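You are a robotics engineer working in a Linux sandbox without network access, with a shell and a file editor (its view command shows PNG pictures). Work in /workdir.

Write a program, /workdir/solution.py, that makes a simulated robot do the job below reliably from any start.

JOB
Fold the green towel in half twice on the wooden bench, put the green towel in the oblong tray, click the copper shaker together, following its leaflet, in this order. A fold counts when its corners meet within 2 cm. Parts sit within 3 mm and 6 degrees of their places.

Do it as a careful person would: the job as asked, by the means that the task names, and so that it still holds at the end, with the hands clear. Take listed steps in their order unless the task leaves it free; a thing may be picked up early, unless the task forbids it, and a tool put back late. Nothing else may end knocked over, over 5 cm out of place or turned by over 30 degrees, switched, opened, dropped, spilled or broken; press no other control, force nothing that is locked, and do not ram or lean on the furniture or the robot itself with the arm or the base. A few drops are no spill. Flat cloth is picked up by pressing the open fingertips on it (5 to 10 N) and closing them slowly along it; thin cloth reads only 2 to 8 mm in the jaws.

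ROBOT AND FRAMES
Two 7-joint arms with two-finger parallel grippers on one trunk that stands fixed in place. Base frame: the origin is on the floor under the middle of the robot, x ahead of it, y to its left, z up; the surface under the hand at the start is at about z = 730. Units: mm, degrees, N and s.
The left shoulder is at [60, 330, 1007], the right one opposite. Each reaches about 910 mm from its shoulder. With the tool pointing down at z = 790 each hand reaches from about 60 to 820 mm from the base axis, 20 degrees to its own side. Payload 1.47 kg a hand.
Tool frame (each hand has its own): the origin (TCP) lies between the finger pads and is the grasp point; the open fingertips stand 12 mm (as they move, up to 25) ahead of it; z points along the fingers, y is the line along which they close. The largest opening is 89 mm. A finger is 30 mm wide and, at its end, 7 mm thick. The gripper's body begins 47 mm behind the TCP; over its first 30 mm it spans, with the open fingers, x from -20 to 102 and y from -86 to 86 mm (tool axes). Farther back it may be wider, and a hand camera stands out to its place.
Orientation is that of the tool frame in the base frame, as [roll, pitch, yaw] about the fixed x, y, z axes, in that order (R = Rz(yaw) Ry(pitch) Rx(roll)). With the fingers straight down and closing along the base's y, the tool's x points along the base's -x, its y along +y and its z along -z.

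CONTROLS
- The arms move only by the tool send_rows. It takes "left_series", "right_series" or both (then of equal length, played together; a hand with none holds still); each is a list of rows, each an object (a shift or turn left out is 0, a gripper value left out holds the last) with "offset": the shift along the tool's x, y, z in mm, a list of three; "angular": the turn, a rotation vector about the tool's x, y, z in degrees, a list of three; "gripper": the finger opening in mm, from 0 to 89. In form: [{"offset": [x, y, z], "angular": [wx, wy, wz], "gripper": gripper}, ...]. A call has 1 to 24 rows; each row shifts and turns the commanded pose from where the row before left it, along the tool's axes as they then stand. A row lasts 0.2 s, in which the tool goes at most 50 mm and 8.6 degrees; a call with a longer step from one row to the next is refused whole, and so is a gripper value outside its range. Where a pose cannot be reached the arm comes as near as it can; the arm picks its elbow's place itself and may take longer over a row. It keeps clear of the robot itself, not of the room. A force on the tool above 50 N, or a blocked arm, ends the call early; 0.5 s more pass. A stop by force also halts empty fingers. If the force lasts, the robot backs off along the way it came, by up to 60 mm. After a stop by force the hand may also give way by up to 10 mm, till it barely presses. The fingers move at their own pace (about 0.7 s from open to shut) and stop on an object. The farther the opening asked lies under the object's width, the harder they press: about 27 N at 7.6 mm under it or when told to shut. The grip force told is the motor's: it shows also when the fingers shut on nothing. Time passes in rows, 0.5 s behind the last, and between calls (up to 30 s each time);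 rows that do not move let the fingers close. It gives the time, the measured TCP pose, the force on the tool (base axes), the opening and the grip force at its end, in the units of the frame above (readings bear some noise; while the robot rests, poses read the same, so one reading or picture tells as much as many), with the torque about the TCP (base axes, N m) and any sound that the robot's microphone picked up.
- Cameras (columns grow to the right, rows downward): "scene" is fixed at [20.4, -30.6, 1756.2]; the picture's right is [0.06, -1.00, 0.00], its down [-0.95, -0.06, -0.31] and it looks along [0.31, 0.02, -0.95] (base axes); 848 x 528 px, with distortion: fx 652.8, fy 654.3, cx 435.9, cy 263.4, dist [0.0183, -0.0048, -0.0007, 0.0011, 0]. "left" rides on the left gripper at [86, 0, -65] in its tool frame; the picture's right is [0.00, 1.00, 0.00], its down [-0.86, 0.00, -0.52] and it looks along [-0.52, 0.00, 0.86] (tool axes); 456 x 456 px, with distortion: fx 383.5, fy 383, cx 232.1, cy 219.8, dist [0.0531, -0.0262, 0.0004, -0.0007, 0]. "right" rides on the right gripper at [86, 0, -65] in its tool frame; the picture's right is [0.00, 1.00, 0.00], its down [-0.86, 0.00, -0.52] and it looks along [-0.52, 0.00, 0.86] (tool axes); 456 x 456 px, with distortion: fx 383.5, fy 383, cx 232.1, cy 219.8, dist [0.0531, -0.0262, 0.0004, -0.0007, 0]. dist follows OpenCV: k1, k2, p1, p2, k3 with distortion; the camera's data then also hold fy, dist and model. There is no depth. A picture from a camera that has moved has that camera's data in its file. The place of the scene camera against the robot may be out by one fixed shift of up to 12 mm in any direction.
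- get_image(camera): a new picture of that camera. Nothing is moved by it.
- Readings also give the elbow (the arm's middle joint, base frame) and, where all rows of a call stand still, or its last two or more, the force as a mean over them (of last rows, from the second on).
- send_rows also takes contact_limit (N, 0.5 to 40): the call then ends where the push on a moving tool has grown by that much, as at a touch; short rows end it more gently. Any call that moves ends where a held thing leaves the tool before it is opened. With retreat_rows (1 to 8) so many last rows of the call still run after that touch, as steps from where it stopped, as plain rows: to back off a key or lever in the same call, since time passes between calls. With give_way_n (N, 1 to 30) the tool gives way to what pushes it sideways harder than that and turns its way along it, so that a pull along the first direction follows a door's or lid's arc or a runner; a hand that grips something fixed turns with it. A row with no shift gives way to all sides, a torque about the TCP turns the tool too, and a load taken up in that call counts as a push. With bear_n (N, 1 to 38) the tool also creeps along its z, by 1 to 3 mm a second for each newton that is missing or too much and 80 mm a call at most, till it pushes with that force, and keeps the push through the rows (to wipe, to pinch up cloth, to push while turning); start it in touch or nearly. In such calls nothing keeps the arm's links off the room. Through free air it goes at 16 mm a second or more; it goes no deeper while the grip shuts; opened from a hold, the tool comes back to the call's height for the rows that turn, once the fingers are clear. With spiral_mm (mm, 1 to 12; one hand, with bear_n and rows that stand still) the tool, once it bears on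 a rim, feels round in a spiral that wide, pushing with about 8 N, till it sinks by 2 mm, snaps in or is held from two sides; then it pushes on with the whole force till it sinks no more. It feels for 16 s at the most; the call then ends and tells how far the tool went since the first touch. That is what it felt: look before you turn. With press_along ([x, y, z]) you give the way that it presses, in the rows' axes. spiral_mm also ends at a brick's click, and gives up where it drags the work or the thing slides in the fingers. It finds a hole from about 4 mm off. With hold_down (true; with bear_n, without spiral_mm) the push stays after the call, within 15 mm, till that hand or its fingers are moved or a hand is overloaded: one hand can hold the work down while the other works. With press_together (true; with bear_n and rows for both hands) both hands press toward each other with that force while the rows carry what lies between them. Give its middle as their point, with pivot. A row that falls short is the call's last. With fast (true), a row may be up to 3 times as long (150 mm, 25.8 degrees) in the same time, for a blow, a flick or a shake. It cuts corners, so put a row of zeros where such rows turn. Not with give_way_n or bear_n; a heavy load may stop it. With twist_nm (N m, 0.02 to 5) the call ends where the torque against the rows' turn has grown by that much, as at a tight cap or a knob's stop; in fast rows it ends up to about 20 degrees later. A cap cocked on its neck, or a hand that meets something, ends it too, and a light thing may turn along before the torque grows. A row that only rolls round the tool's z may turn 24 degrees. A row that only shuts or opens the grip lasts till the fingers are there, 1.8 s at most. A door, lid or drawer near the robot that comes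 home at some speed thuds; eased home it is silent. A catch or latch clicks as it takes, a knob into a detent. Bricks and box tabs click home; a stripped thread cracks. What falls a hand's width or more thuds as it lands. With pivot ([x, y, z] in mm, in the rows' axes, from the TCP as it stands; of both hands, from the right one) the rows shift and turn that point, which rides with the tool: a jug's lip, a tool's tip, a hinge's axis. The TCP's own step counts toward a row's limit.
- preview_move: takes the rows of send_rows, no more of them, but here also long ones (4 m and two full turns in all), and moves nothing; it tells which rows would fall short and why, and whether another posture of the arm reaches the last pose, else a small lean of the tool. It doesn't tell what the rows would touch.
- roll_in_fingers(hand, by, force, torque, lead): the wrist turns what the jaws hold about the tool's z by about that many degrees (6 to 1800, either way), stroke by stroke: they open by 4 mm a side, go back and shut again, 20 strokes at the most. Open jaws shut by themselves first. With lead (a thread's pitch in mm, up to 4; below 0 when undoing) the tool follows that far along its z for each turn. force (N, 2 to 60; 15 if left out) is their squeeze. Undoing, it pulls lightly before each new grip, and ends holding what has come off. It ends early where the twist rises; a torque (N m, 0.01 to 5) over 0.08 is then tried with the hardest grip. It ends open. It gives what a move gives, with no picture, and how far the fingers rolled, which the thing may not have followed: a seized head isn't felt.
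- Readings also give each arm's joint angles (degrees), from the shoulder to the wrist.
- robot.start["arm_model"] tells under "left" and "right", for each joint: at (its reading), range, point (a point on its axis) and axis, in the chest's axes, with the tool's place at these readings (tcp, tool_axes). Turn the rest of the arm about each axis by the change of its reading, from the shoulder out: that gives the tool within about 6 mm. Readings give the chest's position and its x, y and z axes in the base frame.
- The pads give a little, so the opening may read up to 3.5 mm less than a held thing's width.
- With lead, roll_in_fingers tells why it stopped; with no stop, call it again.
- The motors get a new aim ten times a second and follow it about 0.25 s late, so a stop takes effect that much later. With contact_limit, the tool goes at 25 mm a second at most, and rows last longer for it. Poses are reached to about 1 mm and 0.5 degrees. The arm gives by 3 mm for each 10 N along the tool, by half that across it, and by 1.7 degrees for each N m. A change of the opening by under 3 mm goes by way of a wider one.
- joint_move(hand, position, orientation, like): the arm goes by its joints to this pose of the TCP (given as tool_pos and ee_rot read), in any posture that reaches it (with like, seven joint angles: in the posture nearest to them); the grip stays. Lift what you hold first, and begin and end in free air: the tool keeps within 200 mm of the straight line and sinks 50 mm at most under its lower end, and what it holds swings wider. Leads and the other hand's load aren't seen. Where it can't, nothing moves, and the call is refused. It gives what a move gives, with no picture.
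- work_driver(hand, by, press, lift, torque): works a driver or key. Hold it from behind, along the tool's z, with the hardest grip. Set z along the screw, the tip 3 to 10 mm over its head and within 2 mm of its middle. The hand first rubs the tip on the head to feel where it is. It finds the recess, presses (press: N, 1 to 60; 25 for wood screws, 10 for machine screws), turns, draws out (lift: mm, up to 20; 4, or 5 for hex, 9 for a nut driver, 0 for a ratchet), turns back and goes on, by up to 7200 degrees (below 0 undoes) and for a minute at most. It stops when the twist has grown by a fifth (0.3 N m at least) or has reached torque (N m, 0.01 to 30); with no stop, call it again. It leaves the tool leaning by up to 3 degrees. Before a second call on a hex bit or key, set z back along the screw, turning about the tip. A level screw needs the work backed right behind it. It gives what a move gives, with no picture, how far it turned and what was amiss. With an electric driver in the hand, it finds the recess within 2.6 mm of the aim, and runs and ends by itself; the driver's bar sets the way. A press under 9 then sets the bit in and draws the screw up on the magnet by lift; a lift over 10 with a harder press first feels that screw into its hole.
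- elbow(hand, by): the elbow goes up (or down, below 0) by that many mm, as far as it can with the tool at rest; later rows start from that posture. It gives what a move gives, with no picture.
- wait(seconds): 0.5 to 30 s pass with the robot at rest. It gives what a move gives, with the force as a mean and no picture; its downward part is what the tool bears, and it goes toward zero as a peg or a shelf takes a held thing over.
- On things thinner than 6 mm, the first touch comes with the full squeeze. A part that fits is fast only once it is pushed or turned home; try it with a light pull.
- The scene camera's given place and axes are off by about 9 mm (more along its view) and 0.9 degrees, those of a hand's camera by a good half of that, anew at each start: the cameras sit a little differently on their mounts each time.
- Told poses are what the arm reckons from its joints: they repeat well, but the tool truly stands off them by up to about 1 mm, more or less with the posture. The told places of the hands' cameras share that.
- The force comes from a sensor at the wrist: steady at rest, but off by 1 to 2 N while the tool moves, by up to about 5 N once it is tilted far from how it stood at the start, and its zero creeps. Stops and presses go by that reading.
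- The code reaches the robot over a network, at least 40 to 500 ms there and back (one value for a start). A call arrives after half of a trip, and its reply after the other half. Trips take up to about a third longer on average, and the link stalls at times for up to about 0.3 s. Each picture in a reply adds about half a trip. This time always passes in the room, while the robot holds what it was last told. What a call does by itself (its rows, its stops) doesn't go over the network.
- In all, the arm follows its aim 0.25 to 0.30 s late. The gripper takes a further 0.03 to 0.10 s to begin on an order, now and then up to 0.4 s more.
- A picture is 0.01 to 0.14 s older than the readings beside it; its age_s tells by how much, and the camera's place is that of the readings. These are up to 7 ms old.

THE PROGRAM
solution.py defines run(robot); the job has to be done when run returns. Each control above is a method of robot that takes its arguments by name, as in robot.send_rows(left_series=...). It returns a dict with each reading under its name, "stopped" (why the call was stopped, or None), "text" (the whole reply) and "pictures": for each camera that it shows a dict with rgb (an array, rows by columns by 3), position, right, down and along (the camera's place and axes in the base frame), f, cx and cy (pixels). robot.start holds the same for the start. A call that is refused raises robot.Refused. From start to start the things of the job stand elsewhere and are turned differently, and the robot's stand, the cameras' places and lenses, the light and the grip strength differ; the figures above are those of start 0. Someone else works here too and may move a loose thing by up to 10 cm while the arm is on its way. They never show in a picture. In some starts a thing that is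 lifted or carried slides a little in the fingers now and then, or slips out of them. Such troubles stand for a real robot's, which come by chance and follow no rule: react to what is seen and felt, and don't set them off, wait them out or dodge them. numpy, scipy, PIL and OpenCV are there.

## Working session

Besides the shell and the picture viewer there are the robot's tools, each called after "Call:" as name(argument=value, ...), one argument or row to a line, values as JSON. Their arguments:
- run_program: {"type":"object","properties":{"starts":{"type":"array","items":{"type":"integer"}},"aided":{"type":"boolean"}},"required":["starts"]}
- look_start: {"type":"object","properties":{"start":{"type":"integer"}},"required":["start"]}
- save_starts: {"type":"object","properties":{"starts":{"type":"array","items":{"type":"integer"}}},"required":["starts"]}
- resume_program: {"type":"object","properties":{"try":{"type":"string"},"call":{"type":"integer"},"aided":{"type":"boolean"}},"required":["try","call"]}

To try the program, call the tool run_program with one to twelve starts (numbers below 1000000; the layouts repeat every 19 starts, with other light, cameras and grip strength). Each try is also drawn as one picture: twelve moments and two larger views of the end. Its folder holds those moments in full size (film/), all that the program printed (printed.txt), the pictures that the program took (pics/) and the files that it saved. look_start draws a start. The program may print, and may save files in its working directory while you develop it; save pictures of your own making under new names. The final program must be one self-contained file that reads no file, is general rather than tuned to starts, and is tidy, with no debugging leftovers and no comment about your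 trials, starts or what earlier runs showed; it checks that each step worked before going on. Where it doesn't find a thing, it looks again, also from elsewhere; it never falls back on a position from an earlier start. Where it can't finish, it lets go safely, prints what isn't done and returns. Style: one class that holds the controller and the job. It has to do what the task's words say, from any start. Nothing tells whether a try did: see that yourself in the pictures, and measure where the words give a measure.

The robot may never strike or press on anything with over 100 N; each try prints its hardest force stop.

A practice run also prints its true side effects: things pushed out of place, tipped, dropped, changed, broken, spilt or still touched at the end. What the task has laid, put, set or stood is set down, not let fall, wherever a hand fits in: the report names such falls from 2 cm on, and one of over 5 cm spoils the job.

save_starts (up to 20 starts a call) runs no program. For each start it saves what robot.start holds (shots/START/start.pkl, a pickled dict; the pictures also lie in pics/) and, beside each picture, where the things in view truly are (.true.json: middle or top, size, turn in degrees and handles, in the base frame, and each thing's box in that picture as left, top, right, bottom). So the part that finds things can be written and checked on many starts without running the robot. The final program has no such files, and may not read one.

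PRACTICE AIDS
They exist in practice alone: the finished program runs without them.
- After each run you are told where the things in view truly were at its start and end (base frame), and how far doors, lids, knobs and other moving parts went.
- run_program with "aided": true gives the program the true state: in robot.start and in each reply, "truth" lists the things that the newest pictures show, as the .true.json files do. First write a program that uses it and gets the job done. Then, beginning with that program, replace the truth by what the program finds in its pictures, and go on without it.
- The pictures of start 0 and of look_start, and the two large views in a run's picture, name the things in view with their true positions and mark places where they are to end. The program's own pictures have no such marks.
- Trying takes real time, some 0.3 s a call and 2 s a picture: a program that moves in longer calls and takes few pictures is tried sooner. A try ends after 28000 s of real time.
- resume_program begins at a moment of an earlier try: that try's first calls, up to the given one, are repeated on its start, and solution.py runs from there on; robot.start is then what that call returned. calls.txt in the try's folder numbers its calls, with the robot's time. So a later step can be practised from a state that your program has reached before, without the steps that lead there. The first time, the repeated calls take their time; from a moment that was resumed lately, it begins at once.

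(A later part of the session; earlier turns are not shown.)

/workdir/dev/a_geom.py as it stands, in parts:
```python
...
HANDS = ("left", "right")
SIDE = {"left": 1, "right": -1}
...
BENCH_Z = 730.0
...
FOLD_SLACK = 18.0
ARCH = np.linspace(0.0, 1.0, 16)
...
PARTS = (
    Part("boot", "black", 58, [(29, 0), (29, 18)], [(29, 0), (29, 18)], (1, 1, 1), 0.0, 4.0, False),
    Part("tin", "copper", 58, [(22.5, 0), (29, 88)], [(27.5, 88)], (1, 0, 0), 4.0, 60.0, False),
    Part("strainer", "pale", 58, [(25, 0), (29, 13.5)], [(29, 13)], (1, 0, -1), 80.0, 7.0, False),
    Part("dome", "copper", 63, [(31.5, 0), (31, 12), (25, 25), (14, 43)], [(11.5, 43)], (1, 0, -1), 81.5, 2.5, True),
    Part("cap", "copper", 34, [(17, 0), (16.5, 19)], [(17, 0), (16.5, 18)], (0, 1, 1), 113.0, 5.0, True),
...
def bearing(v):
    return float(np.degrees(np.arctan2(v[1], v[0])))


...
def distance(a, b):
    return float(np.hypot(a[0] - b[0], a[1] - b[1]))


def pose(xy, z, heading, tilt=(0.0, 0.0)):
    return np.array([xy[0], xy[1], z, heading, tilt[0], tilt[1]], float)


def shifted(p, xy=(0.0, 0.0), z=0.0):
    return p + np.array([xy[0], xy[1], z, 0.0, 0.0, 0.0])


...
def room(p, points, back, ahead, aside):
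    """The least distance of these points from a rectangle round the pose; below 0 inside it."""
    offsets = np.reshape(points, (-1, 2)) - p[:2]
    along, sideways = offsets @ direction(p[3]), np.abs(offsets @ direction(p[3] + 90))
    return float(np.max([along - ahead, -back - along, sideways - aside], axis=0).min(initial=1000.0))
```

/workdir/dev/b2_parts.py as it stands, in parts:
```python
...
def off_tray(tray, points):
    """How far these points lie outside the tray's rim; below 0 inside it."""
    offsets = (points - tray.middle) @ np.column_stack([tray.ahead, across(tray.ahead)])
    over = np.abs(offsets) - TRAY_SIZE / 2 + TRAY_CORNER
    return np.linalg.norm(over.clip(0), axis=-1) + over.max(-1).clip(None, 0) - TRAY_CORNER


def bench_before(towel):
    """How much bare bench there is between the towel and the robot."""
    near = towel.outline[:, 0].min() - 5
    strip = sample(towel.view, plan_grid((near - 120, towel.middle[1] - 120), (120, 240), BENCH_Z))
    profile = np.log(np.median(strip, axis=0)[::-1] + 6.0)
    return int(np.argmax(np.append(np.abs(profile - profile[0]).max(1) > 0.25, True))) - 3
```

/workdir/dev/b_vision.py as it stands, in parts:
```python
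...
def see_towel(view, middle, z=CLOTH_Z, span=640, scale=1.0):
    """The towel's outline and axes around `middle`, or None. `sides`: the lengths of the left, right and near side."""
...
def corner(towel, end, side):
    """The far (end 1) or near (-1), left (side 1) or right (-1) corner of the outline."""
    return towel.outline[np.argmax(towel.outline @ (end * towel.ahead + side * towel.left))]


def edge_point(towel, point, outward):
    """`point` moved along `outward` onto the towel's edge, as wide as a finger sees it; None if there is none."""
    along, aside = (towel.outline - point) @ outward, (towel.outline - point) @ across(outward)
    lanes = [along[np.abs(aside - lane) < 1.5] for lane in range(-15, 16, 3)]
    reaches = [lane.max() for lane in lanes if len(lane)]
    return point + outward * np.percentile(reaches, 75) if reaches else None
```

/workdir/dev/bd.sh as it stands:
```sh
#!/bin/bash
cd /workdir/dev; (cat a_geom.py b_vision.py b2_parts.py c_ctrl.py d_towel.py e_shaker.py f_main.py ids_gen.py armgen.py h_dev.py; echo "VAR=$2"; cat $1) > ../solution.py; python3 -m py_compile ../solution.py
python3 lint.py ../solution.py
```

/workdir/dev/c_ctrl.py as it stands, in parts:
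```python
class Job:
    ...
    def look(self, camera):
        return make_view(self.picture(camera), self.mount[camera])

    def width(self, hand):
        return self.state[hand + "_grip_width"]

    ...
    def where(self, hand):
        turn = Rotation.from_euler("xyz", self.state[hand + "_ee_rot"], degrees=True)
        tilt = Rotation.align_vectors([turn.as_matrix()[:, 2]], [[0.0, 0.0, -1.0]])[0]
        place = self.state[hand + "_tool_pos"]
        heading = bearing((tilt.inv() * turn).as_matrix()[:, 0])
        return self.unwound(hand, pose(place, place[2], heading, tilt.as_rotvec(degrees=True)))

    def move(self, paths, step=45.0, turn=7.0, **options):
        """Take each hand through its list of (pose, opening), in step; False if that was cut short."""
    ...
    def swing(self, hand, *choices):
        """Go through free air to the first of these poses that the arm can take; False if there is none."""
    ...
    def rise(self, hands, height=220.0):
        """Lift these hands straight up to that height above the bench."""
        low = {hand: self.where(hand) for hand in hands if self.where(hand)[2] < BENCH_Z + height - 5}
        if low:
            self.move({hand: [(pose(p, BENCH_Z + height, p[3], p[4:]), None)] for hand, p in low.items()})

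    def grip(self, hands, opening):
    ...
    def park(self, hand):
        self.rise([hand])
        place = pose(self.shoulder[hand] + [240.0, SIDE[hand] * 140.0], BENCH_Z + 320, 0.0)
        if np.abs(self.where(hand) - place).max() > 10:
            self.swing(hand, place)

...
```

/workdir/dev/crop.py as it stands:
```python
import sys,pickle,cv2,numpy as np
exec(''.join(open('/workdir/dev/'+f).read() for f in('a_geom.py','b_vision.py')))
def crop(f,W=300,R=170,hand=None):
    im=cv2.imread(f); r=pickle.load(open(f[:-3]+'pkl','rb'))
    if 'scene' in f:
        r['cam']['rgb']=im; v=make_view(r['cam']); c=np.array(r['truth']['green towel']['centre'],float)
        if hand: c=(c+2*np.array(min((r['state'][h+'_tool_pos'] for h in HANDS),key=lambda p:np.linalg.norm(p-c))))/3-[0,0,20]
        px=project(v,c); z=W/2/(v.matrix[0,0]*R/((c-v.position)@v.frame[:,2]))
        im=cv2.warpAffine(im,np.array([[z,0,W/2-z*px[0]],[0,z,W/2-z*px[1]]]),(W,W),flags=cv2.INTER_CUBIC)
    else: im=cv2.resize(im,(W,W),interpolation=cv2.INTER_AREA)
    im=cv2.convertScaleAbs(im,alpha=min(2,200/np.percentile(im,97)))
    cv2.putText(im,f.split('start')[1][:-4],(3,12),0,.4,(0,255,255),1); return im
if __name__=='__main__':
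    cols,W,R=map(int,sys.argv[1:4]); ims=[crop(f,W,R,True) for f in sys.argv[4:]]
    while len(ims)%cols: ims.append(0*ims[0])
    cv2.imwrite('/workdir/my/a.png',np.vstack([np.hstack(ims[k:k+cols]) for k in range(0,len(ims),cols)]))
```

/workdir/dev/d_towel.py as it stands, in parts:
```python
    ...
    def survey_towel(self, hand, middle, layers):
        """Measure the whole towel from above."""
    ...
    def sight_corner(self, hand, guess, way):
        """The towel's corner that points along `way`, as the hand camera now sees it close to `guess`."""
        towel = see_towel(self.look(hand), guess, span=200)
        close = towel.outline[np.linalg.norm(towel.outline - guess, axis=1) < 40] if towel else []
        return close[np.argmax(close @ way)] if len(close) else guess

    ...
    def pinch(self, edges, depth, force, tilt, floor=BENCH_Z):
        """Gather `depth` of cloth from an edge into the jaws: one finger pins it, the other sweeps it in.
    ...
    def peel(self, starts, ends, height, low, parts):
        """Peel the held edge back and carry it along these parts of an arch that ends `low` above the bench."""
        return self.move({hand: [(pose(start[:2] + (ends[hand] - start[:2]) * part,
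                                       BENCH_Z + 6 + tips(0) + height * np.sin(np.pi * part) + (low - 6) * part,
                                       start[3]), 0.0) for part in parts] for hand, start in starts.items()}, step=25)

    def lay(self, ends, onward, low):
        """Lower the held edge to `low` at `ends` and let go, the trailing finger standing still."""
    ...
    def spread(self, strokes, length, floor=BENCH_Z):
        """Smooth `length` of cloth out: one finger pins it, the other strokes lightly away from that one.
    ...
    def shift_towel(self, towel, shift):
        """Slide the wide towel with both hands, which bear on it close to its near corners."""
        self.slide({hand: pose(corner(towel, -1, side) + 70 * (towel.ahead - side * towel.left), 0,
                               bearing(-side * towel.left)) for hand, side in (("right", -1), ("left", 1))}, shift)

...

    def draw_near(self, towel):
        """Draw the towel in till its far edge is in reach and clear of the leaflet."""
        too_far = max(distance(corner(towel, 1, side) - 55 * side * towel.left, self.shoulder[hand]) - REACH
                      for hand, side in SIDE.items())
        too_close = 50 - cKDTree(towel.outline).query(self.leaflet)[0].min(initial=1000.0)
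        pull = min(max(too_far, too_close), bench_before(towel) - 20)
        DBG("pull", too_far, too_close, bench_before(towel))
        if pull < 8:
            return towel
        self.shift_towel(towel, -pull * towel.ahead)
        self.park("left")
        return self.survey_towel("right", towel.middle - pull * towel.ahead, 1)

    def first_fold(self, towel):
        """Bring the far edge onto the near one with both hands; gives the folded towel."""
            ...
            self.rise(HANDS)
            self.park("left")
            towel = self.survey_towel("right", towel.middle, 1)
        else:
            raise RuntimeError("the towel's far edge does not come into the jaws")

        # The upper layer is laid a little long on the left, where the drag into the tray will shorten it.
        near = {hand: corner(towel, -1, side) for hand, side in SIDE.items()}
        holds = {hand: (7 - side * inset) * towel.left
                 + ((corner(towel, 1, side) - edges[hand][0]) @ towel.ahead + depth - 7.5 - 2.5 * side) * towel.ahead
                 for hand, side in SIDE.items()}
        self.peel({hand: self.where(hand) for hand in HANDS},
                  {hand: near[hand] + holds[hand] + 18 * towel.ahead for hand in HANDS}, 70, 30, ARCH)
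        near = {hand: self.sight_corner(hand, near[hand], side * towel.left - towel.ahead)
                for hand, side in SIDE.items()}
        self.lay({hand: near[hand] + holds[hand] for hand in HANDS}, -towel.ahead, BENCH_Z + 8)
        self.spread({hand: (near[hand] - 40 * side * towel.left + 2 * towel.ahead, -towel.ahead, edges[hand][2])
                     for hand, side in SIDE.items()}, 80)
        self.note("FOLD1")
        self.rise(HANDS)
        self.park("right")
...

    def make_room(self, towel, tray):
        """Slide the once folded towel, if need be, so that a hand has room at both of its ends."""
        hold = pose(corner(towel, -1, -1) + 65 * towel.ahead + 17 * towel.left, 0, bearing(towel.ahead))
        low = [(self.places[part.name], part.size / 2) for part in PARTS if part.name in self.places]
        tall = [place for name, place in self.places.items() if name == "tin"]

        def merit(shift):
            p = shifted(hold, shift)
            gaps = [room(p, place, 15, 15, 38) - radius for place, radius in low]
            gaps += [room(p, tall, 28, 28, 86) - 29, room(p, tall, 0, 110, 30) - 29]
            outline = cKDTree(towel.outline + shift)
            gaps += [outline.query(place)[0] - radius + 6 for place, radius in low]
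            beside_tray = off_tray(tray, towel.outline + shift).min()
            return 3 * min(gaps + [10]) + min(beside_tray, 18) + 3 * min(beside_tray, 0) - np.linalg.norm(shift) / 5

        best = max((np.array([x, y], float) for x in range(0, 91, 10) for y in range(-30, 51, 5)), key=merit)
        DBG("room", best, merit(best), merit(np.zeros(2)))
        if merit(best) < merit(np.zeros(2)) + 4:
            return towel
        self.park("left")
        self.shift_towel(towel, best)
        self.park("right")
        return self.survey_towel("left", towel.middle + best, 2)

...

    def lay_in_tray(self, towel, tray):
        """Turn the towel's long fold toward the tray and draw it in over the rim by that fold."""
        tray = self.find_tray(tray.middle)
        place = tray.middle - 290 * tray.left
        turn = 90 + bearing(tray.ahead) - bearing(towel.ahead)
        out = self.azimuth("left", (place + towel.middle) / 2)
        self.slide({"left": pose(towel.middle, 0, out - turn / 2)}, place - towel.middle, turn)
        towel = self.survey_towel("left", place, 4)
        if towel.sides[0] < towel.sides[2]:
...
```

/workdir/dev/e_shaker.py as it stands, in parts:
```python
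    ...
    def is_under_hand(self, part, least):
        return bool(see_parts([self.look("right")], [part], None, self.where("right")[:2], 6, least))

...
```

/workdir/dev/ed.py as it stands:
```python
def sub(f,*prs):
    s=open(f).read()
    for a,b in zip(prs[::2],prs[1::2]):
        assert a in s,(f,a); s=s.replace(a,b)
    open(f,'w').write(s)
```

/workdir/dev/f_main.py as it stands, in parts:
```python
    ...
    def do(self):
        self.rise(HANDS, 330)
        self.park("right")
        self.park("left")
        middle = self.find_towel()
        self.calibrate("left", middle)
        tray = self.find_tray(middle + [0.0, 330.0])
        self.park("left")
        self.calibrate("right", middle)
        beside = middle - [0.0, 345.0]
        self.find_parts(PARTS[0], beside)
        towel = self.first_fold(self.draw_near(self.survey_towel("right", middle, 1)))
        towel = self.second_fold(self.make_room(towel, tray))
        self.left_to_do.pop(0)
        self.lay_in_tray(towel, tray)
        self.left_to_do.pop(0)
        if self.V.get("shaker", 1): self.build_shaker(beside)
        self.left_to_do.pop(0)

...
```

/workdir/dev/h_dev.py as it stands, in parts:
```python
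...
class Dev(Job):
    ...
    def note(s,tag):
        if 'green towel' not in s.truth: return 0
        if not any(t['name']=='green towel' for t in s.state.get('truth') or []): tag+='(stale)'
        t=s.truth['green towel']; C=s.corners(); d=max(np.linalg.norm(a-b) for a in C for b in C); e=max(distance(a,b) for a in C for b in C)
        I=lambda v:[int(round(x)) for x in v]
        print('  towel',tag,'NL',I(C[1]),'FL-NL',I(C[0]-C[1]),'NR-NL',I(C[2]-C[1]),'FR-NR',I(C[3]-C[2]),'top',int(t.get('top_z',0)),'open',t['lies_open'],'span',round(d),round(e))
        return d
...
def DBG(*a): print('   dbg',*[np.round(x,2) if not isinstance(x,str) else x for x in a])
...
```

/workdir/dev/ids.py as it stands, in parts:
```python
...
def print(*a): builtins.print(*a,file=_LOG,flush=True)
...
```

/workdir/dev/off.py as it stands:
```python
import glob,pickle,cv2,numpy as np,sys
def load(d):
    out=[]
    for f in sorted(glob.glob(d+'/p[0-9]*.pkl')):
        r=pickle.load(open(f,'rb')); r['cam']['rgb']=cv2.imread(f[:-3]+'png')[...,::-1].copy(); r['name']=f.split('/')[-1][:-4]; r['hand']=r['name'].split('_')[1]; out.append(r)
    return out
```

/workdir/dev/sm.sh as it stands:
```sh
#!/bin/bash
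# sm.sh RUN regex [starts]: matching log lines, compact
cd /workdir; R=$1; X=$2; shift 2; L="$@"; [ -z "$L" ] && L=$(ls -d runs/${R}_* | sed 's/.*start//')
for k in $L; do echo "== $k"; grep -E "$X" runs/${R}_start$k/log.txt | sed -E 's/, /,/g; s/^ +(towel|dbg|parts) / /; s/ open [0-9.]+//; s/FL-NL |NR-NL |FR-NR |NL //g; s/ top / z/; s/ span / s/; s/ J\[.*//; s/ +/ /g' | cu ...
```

```bash
cd /workdir/dev
W=120 ./sm.sh 028 'parts (gripped|above|touch|spiral|pressed)|right hand\): the held|heard' 18 | tail -22; grep -oE "dome \[[^]]*\] t[0-9]+" ../runs/023_start6/log.txt | tail -1; python3 - <<'E'
from off import load
for d,n in (('028_start1','tin'),('028_start13','tin'),('023_start6','dome')):
    t=load('../runs/'+d)[-1]['truth']['shaker '+n]; print({k:v for k,v in t.items() if k not in('name','box')})
E
```

```text
 above cap [652,-275,857,881] t6 | dome [651,-273,812,855] t0
 touch 9.1 cap [652,-274,854,878] t6 | dome [651,-273,812,855] t0
 spiral -4.1 cap [650,-273,844,864] t2 | dome [651,-273,812,855] t0
 !! stopped in row 13 (right hand): the held thing left the tool; the commanded pose is now the measured one
 gripped cap [387,-338,730,749] t180
 above cap [649,-274,867,886] t180 | dome [651,-273,812,855] t0
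 touch 0.7 cap [650,-273,855,874] t180 | dome [651,-273,812,855] t0
 spiral 0.3 cap [650,-273,854,874] t180 | dome [651,-273,812,855] t0
 gripped cap [387,-339,730,749] t180
 above cap [651,-273,866,886] t180 | dome [651,-273,812,855] t0
 touch 0.7 cap [651,-273,855,874] t180 | dome [651,-273,812,855] t0
 spiral 0.3 cap [651,-273,854,874] t180 | dome [651,-274,812,855] t0
 gripped cap [388,-339,730,749] t180
 above cap [652,-273,867,886] t180 | dome [652,-274,812,855] t0
 touch -0.4 cap [652,-273,855,874] t180 | dome [652,-274,812,855] t0
 spiral -0.8 cap [653,-273,854,874] t179 | dome [652,-274,812,855] t0
 gripped cap [388,-338,730,749] t180
 above cap [652,-274,866,885] t180 | dome [652,-274,812,855] t0
 touch 0.2 cap [652,-274,855,874] t180 | dome [652,-274,812,855] t0
 spiral -0.3 cap [653,-274,854,874] t180 | dome [652,-274,812,855] t0
 gripped cap [388,-339,730,749] t180
 !! heard: thud / stopped in row 18 (right hand): the held thing left the tool; the commanded pose is now the measured o
dome [480, -322, 730, 773] t0
{'centre': [507.0, -299.0, 757.0], 'size': [58.0, 57.0, 88.0], 'yaw': 135.0, 'tilt': 86, 'foot_top_z': [723.0, 791.0]}
{'centre': [641.0, -407.0, 757.0], 'size': [58.0, 57.0, 88.0], 'yaw': -159.0, 'tilt': 86, 'foot_top_z': [715.0, 799.0]}
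{'centre': [480.0, -324.0, 751.0], 'size': [64.0, 64.0, 43.0], 'yaw': -130.0, 'tilt': 0, 'foot_top_z': [730.0, 773.0]}
```

```bash
cd /workdir/dev
grep -B1 -h "left hand): the held" ../runs/028_start{1,15}/log.txt | grep '^#' | cut -c1-40; W=100 ./sm.sh 028 'towel (pinched|down|opened|FOLD1)' 13 15 1 | awk '/==/{n=0} n++<5'; W=110 ./sm.sh 028 'towel (pinched|FOLD|slid|lifted)|dbg sides' 17; python3 crop.py 5 260 170 $(for k in 17 1 13 18 3; do grep -E "PIC.* second_fold" ../runs/028_start$k/log.txt | awk -v k=$k '{print "../runs/028_start" k "/" $3 ".png"}'; done) $(ls ../runs/028_start17/p0*.png | tail -1) $(for k in 17 18; do grep -E "PIC.*survey" ../runs/028_start$k/log.txt | sed -n 4p | awk -v k=$k '{print "../runs/028_start" k "/" $3 ".png"}'; done)
```

```text
#43 [rise<spread]  t=93.6 l [419.3, 210.
#73 [rise<spread]  t=157.2 l [425.9, 179
#51 [rise<spread]  t=121.2 l [440.7, 217
#81 [rise<spread]  t=189.6 l [448.3, 204
#85 [rise<spread]  t=200.4 l [403.5, 204
== 13
 pinched w[3.2,3.2] [461,207,731] [286,-19,14] [-12,-423,0] [283,13,6] z745 s502 502
 down [435,209,731] [58,0,18] [0,-423,0] [56,18,13] z759 s427 427
 opened [435,209,731] [7,4,9] [0,-423,0] [5,12,10] z756 s427 427
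 FOLD1 [436,208,731] [5,5,6] [-2,-421,0] [3,10,6] z753 s426 426
== 15
 pinched w[3.1,2.7] [407,257,731] [287,-18,0] [-6,-423,0] [283,16,7] z745 s500 500
 down [390,259,731] [55,-2,7] [4,-422,0] [47,15,16] z754 s423 423
 opened [390,259,731] [5,5,13] [4,-422,0] [-1,11,11] z753 s427 427
 FOLD1 [389,258,731] [2,6,7] [7,-421,0] [-4,10,7] z751 s427 427
== 1
 pinched w[2.9,2.9] [395,253,731] [278,-6,10] [0,-423,0] [283,20,6] z747 s501 501
 down [372,253,731] [45,-20,15] [8,-423,0] [54,19,12] z759 s423 423
 opened [372,252,731] [2,1,14] [8,-422,0] [2,9,10] z755 s423 423
 FOLD1 [372,251,731] [-2,2,9] [8,-420,0] [0,7,6] z752 s422 422
== 17
 pinched w[3.4,3.0] [427,170,731] [281,-5,9] [0,-423,0] [283,20,8] z746 s504 504
 FOLD1 [398,167,731] [4,4,6] [17,-420,0] [0,10,5] z748 s424 424
 sides [298. 299. 418.01] [145.09 145.17 423.27]
 slid [ 0. 25.] [396,191,731] [5,4,7] [19,-420,0] [0,10,5] z746 s424 424
 pinched w[10.6] [397,188,731] [4,5,7] [33,-414,0] [2,13,31] z762 s420 420
 lifted [396,188,731] [5,5,7] [48,-354,55] [-18,30,35] z821 s365 362
 pinched w[10.3] [390,153,730] [3,4,8] [51,-401,13] [-7,11,18] z761 s408 408
 lifted [390,153,730] [3,5,8] [66,-333,58] [-16,2,27] z819 s348 344
 pinched w[4.2] [389,149,730] [4,4,8] [70,-392,16] [-16,6,12] z762 s402 401
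 lifted [389,149,730] [4,4,8] [55,-328,65] [-17,9,23] z821 s341 336
 FOLD2 [388,144,730] [3,5,2] [-3,-8,8] [-6,7,-8] z754 s16 14
 sides [146.05 134.06 420.07] [145.13 156.35 207.7 ]
```

View /workdir/my/a.png

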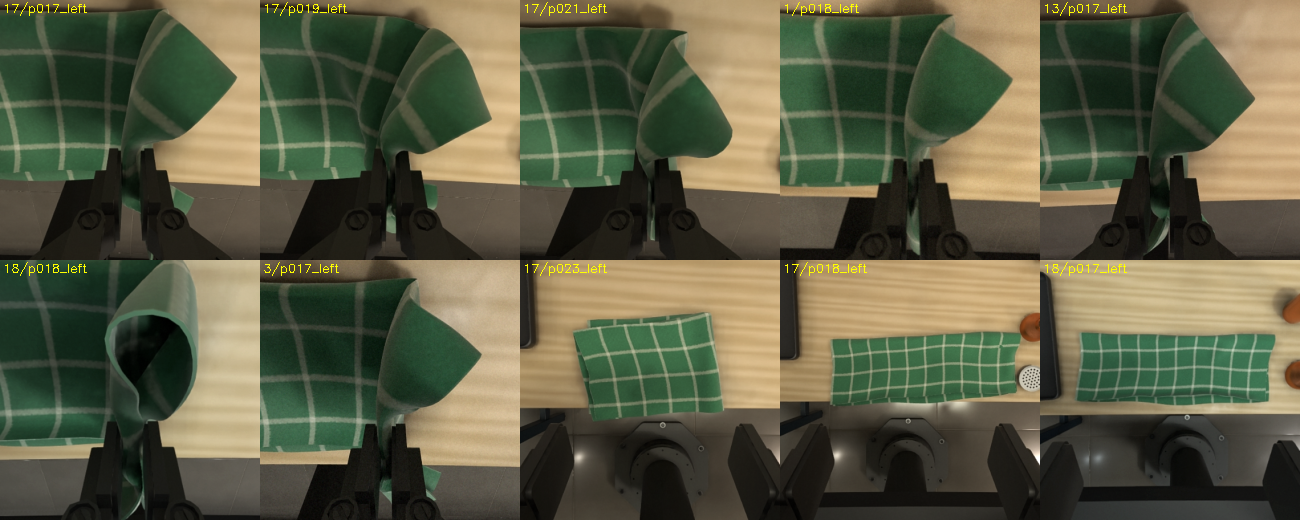

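```bash
cd /workdir/dev; ./sm.sh 028 'dbg inside' 1 3 6 13 15 18 | grep -v == ; python3 - <<'E'
from ed import sub
s=open('d_towel.py').read()
a=s.index('    def make_room'); b=s.index('    def lay_in_tray')
s=s[:a]+'''    def make_room(self, towel, tray, bench_edge):
        """Slide the once folded towel, if need be, so that it is on the bench with room for a hand at both ends."""
        hold = pose(corner(towel, -1, -1) + 65 * towel.ahead + 17 * towel.left, 0, bearing(towel.ahead))
        things = [(self.places[part.name], part.size / 2) for part in PARTS if part.name in self.places]
        tin, outline = self.places.get("tin", []), cKDTree(towel.outline)

        def merit(shift):
            p = shifted(hold, shift)
            gaps = [10, room(p, tin, 28, 28, 86) - 29, room(p, tin, 0, 110, 30) - 29]
            for place, radius in things:
                gaps += [room(p, place, 15, 15, 38) - radius, outline.query(place - shift)[0] - radius + 6]
            from_tray = off_tray(tray, towel.outline + shift).min()
            from_edge = towel.outline[:, 0].min() + shift[0] - bench_edge
            return 3 * min(gaps) + min(4 * from_tray, from_tray, 16) + min(from_edge, 3) - np.linalg.norm(shift) / 5

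        best = max((np.array([x, y], float) for x in range(0, 91, 10) for y in range(-30, 51, 5)), key=merit)
        DBG("room", best, merit(best), merit(np.zeros(2)))
        if merit(best) < merit(np.zeros(2)) + 4:
            return towel
        self.park("left")
        self.shift_towel(towel, best)
        self.park("right")
        return self.survey_towel("left", towel.middle + best, 2)

    def second_fold(self, towel):
        """Bring the right end onto the left one; gives the folded towel."""
        hand = min(HANDS, key=lambda h: distance(corner(towel, -1, -SIDE[h]), self.shoulder[h]))
        if hand == "right":
            self.park("left")
            towel = self.survey_towel(hand, towel.middle, 2)
        wanted = towel.sides * [1.0, 1.0, 0.5]
        for depth, lane, tilt, thickest in self.V.get("T2", ()) + ((37, 66, 1.0, 9.3), (37, 72, 2.5, 9.3), (42, 70, 3.0, 14), (40, 62, 0.5, 14)):
            right, heading = -towel.left, bearing(towel.ahead)
            near, free = corner(towel, -1, 1), corner(towel, -1, -1)
            point = edge_point(towel, free + lane * towel.ahead, right)
            hold = (lane - 1) * towel.ahead + ((free - point) @ right + depth - 4) * right
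            self.swing(hand, pose(point - 20 * right, BENCH_Z + 200, heading))
            held = self.pinch({hand: (point, right, heading)}, depth, 8.0, tilt) and self.width(hand) < thickest
            arch = ({hand: self.where(hand)}, {hand: near + hold + 20 * right}, 95, 40)
            if held and self.peel(*arch, ARCH[:4]):
                rest = see_towel(self.look(hand), free, span=300)
                DBG("rest", 999 if rest is None else np.linalg.norm(rest.outline - free, axis=1).min(), self.width(hand))
                self.note("lifted")
                if rest is None or np.linalg.norm(rest.outline - free, axis=1).min() > 30:
                    break
            self.lay(arch[0], right, BENCH_Z + 10)
            self.spread({hand: (point, right, heading)}, 80)
            towel = self.survey_towel(hand, towel.middle, 2)
        else:
            raise RuntimeError("the two layers of the towel's end do not come into the jaws")

        self.peel(*arch, ARCH[4:])
        near = self.sight_corner(hand, near, towel.left - towel.ahead)
        self.lay({hand: near + hold}, towel.left, BENCH_Z + 14)
        for along in (lane, 25, 125):
            self.spread({hand: (near + along * towel.ahead + 6 * right, towel.left, heading)}, 84, BENCH_Z + 5)
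        self.note("FOLD2")
        self.park("right")
        folded = self.survey_towel("left", towel.middle + wanted[2] / 2 * towel.left, 4)
        DBG("sides", wanted, folded.sides)
        if np.abs(folded.sides - wanted).max() > FOLD_SLACK:
            raise RuntimeError("the corners of the second fold do not meet")
        return folded

'''+s[b:]
open('d_towel.py','w').write(s)
sub('d_towel.py','def draw_near(self, towel):','def draw_near(self, towel, bench_edge):','bench_before(towel) - 20)','towel.outline[:, 0].min() - bench_edge - 15)','too_close, bench_before(towel))','too_close, pull)',
 '(7 - side * inset)','(4 - side * inset)','+ 18 * towel.ahead for hand in HANDS}, 70, 30, ARCH)','+ self.V.get("short", 10) * towel.ahead for hand in HANDS}, *self.V.get("arch", (60, 50)), ARCH)\n        self.note("over")',
 'depth - 7.5 - 2.5 * side','depth - 9 - 3 * side')
sub('b2_parts.py','def bench_before(towel):\n    """How much bare bench there is between the towel and the robot."""','def see_bench_edge(towel):\n    """The x at which the bench ends between the towel and the robot."""','return int(np.argmax(np.append(np.abs(profile - profile[0]).max(1) > 0.25, True))) - 3','return near + 5 - np.argmax(np.append(np.abs(profile - profile[0]).max(1) > 0.25, True))')
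sub('f_main.py','''        towel = self.first_fold(self.draw_near(self.survey_towel("right", middle, 1)))
        towel = self.second_fold(self.make_room(towel, tray))''','''        towel = self.survey_towel("right", middle, 1)
        bench_edge = see_bench_edge(towel)
        towel = self.first_fold(self.draw_near(towel, bench_edge))
        towel = self.second_fold(self.make_room(towel, tray, bench_edge))''')
sub('c_ctrl.py','''        low = {hand: self.where(hand) for hand in hands if self.where(hand)[2] < BENCH_Z + height - 5}
        if low:
            self.move({hand: [(pose(p, BENCH_Z + height, p[3], p[4:]), None)] for hand, p in low.items()})
''','''        for _ in range(2):
            low = {hand: self.where(hand) for hand in hands if self.where(hand)[2] < BENCH_Z + height - 8}
            if low:
                self.move({hand: [(pose(p, BENCH_Z + height, p[3], p[4:]), None)] for hand, p in low.items()})
''')
E
./bd.sh m1.py "{'all':dict(shaker=0),8:dict(arch=(70,65),short=8),17:dict(arch=(70,65),short=14),11:dict(arch=(70,65),short=8,lift=42),10:dict(lift=42),9:dict(T3=((46,1),(52,2),(60,2)))}"; python3 mock.py 13 028 | tail -3; grep -E "FAIL|ALL|dbg (rest|room|pull)" /tmp/mock/log.txt;  python3 mock.py 15 028 | tail -3; grep -E "FAIL|ALL|dbg (rest|room|pull)" /tmp/mock/log.txt
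```

```text
 inside 2.04 [208.27 212.58 148.57] 0.26
 inside -0.87 [199.83 211.75 148.66] 0.25
 inside -19.5 [202. 201. 148.57] 0.24
 inside -16.05 [202.48 210.95 146. ] 0.25
 inside -17.51 [198.2 202.09 155.32] 0.24
 inside -19.38 [204.02 202.25 146.41] 0.24
 inside -9.97 [202.01 207.09 162.79] 0.26
mock calls 111
   dbg pull 13.19 -2.0 13.19
   dbg room [0. 0.] 48.38 48.38
   dbg rest 77.1 4
ALL OK
mock calls 122
   dbg pull -10.83 39.0 39.0
   dbg room [  0. -10.] 47.0 40.93
   dbg rest 99.57 4
ALL OK
```

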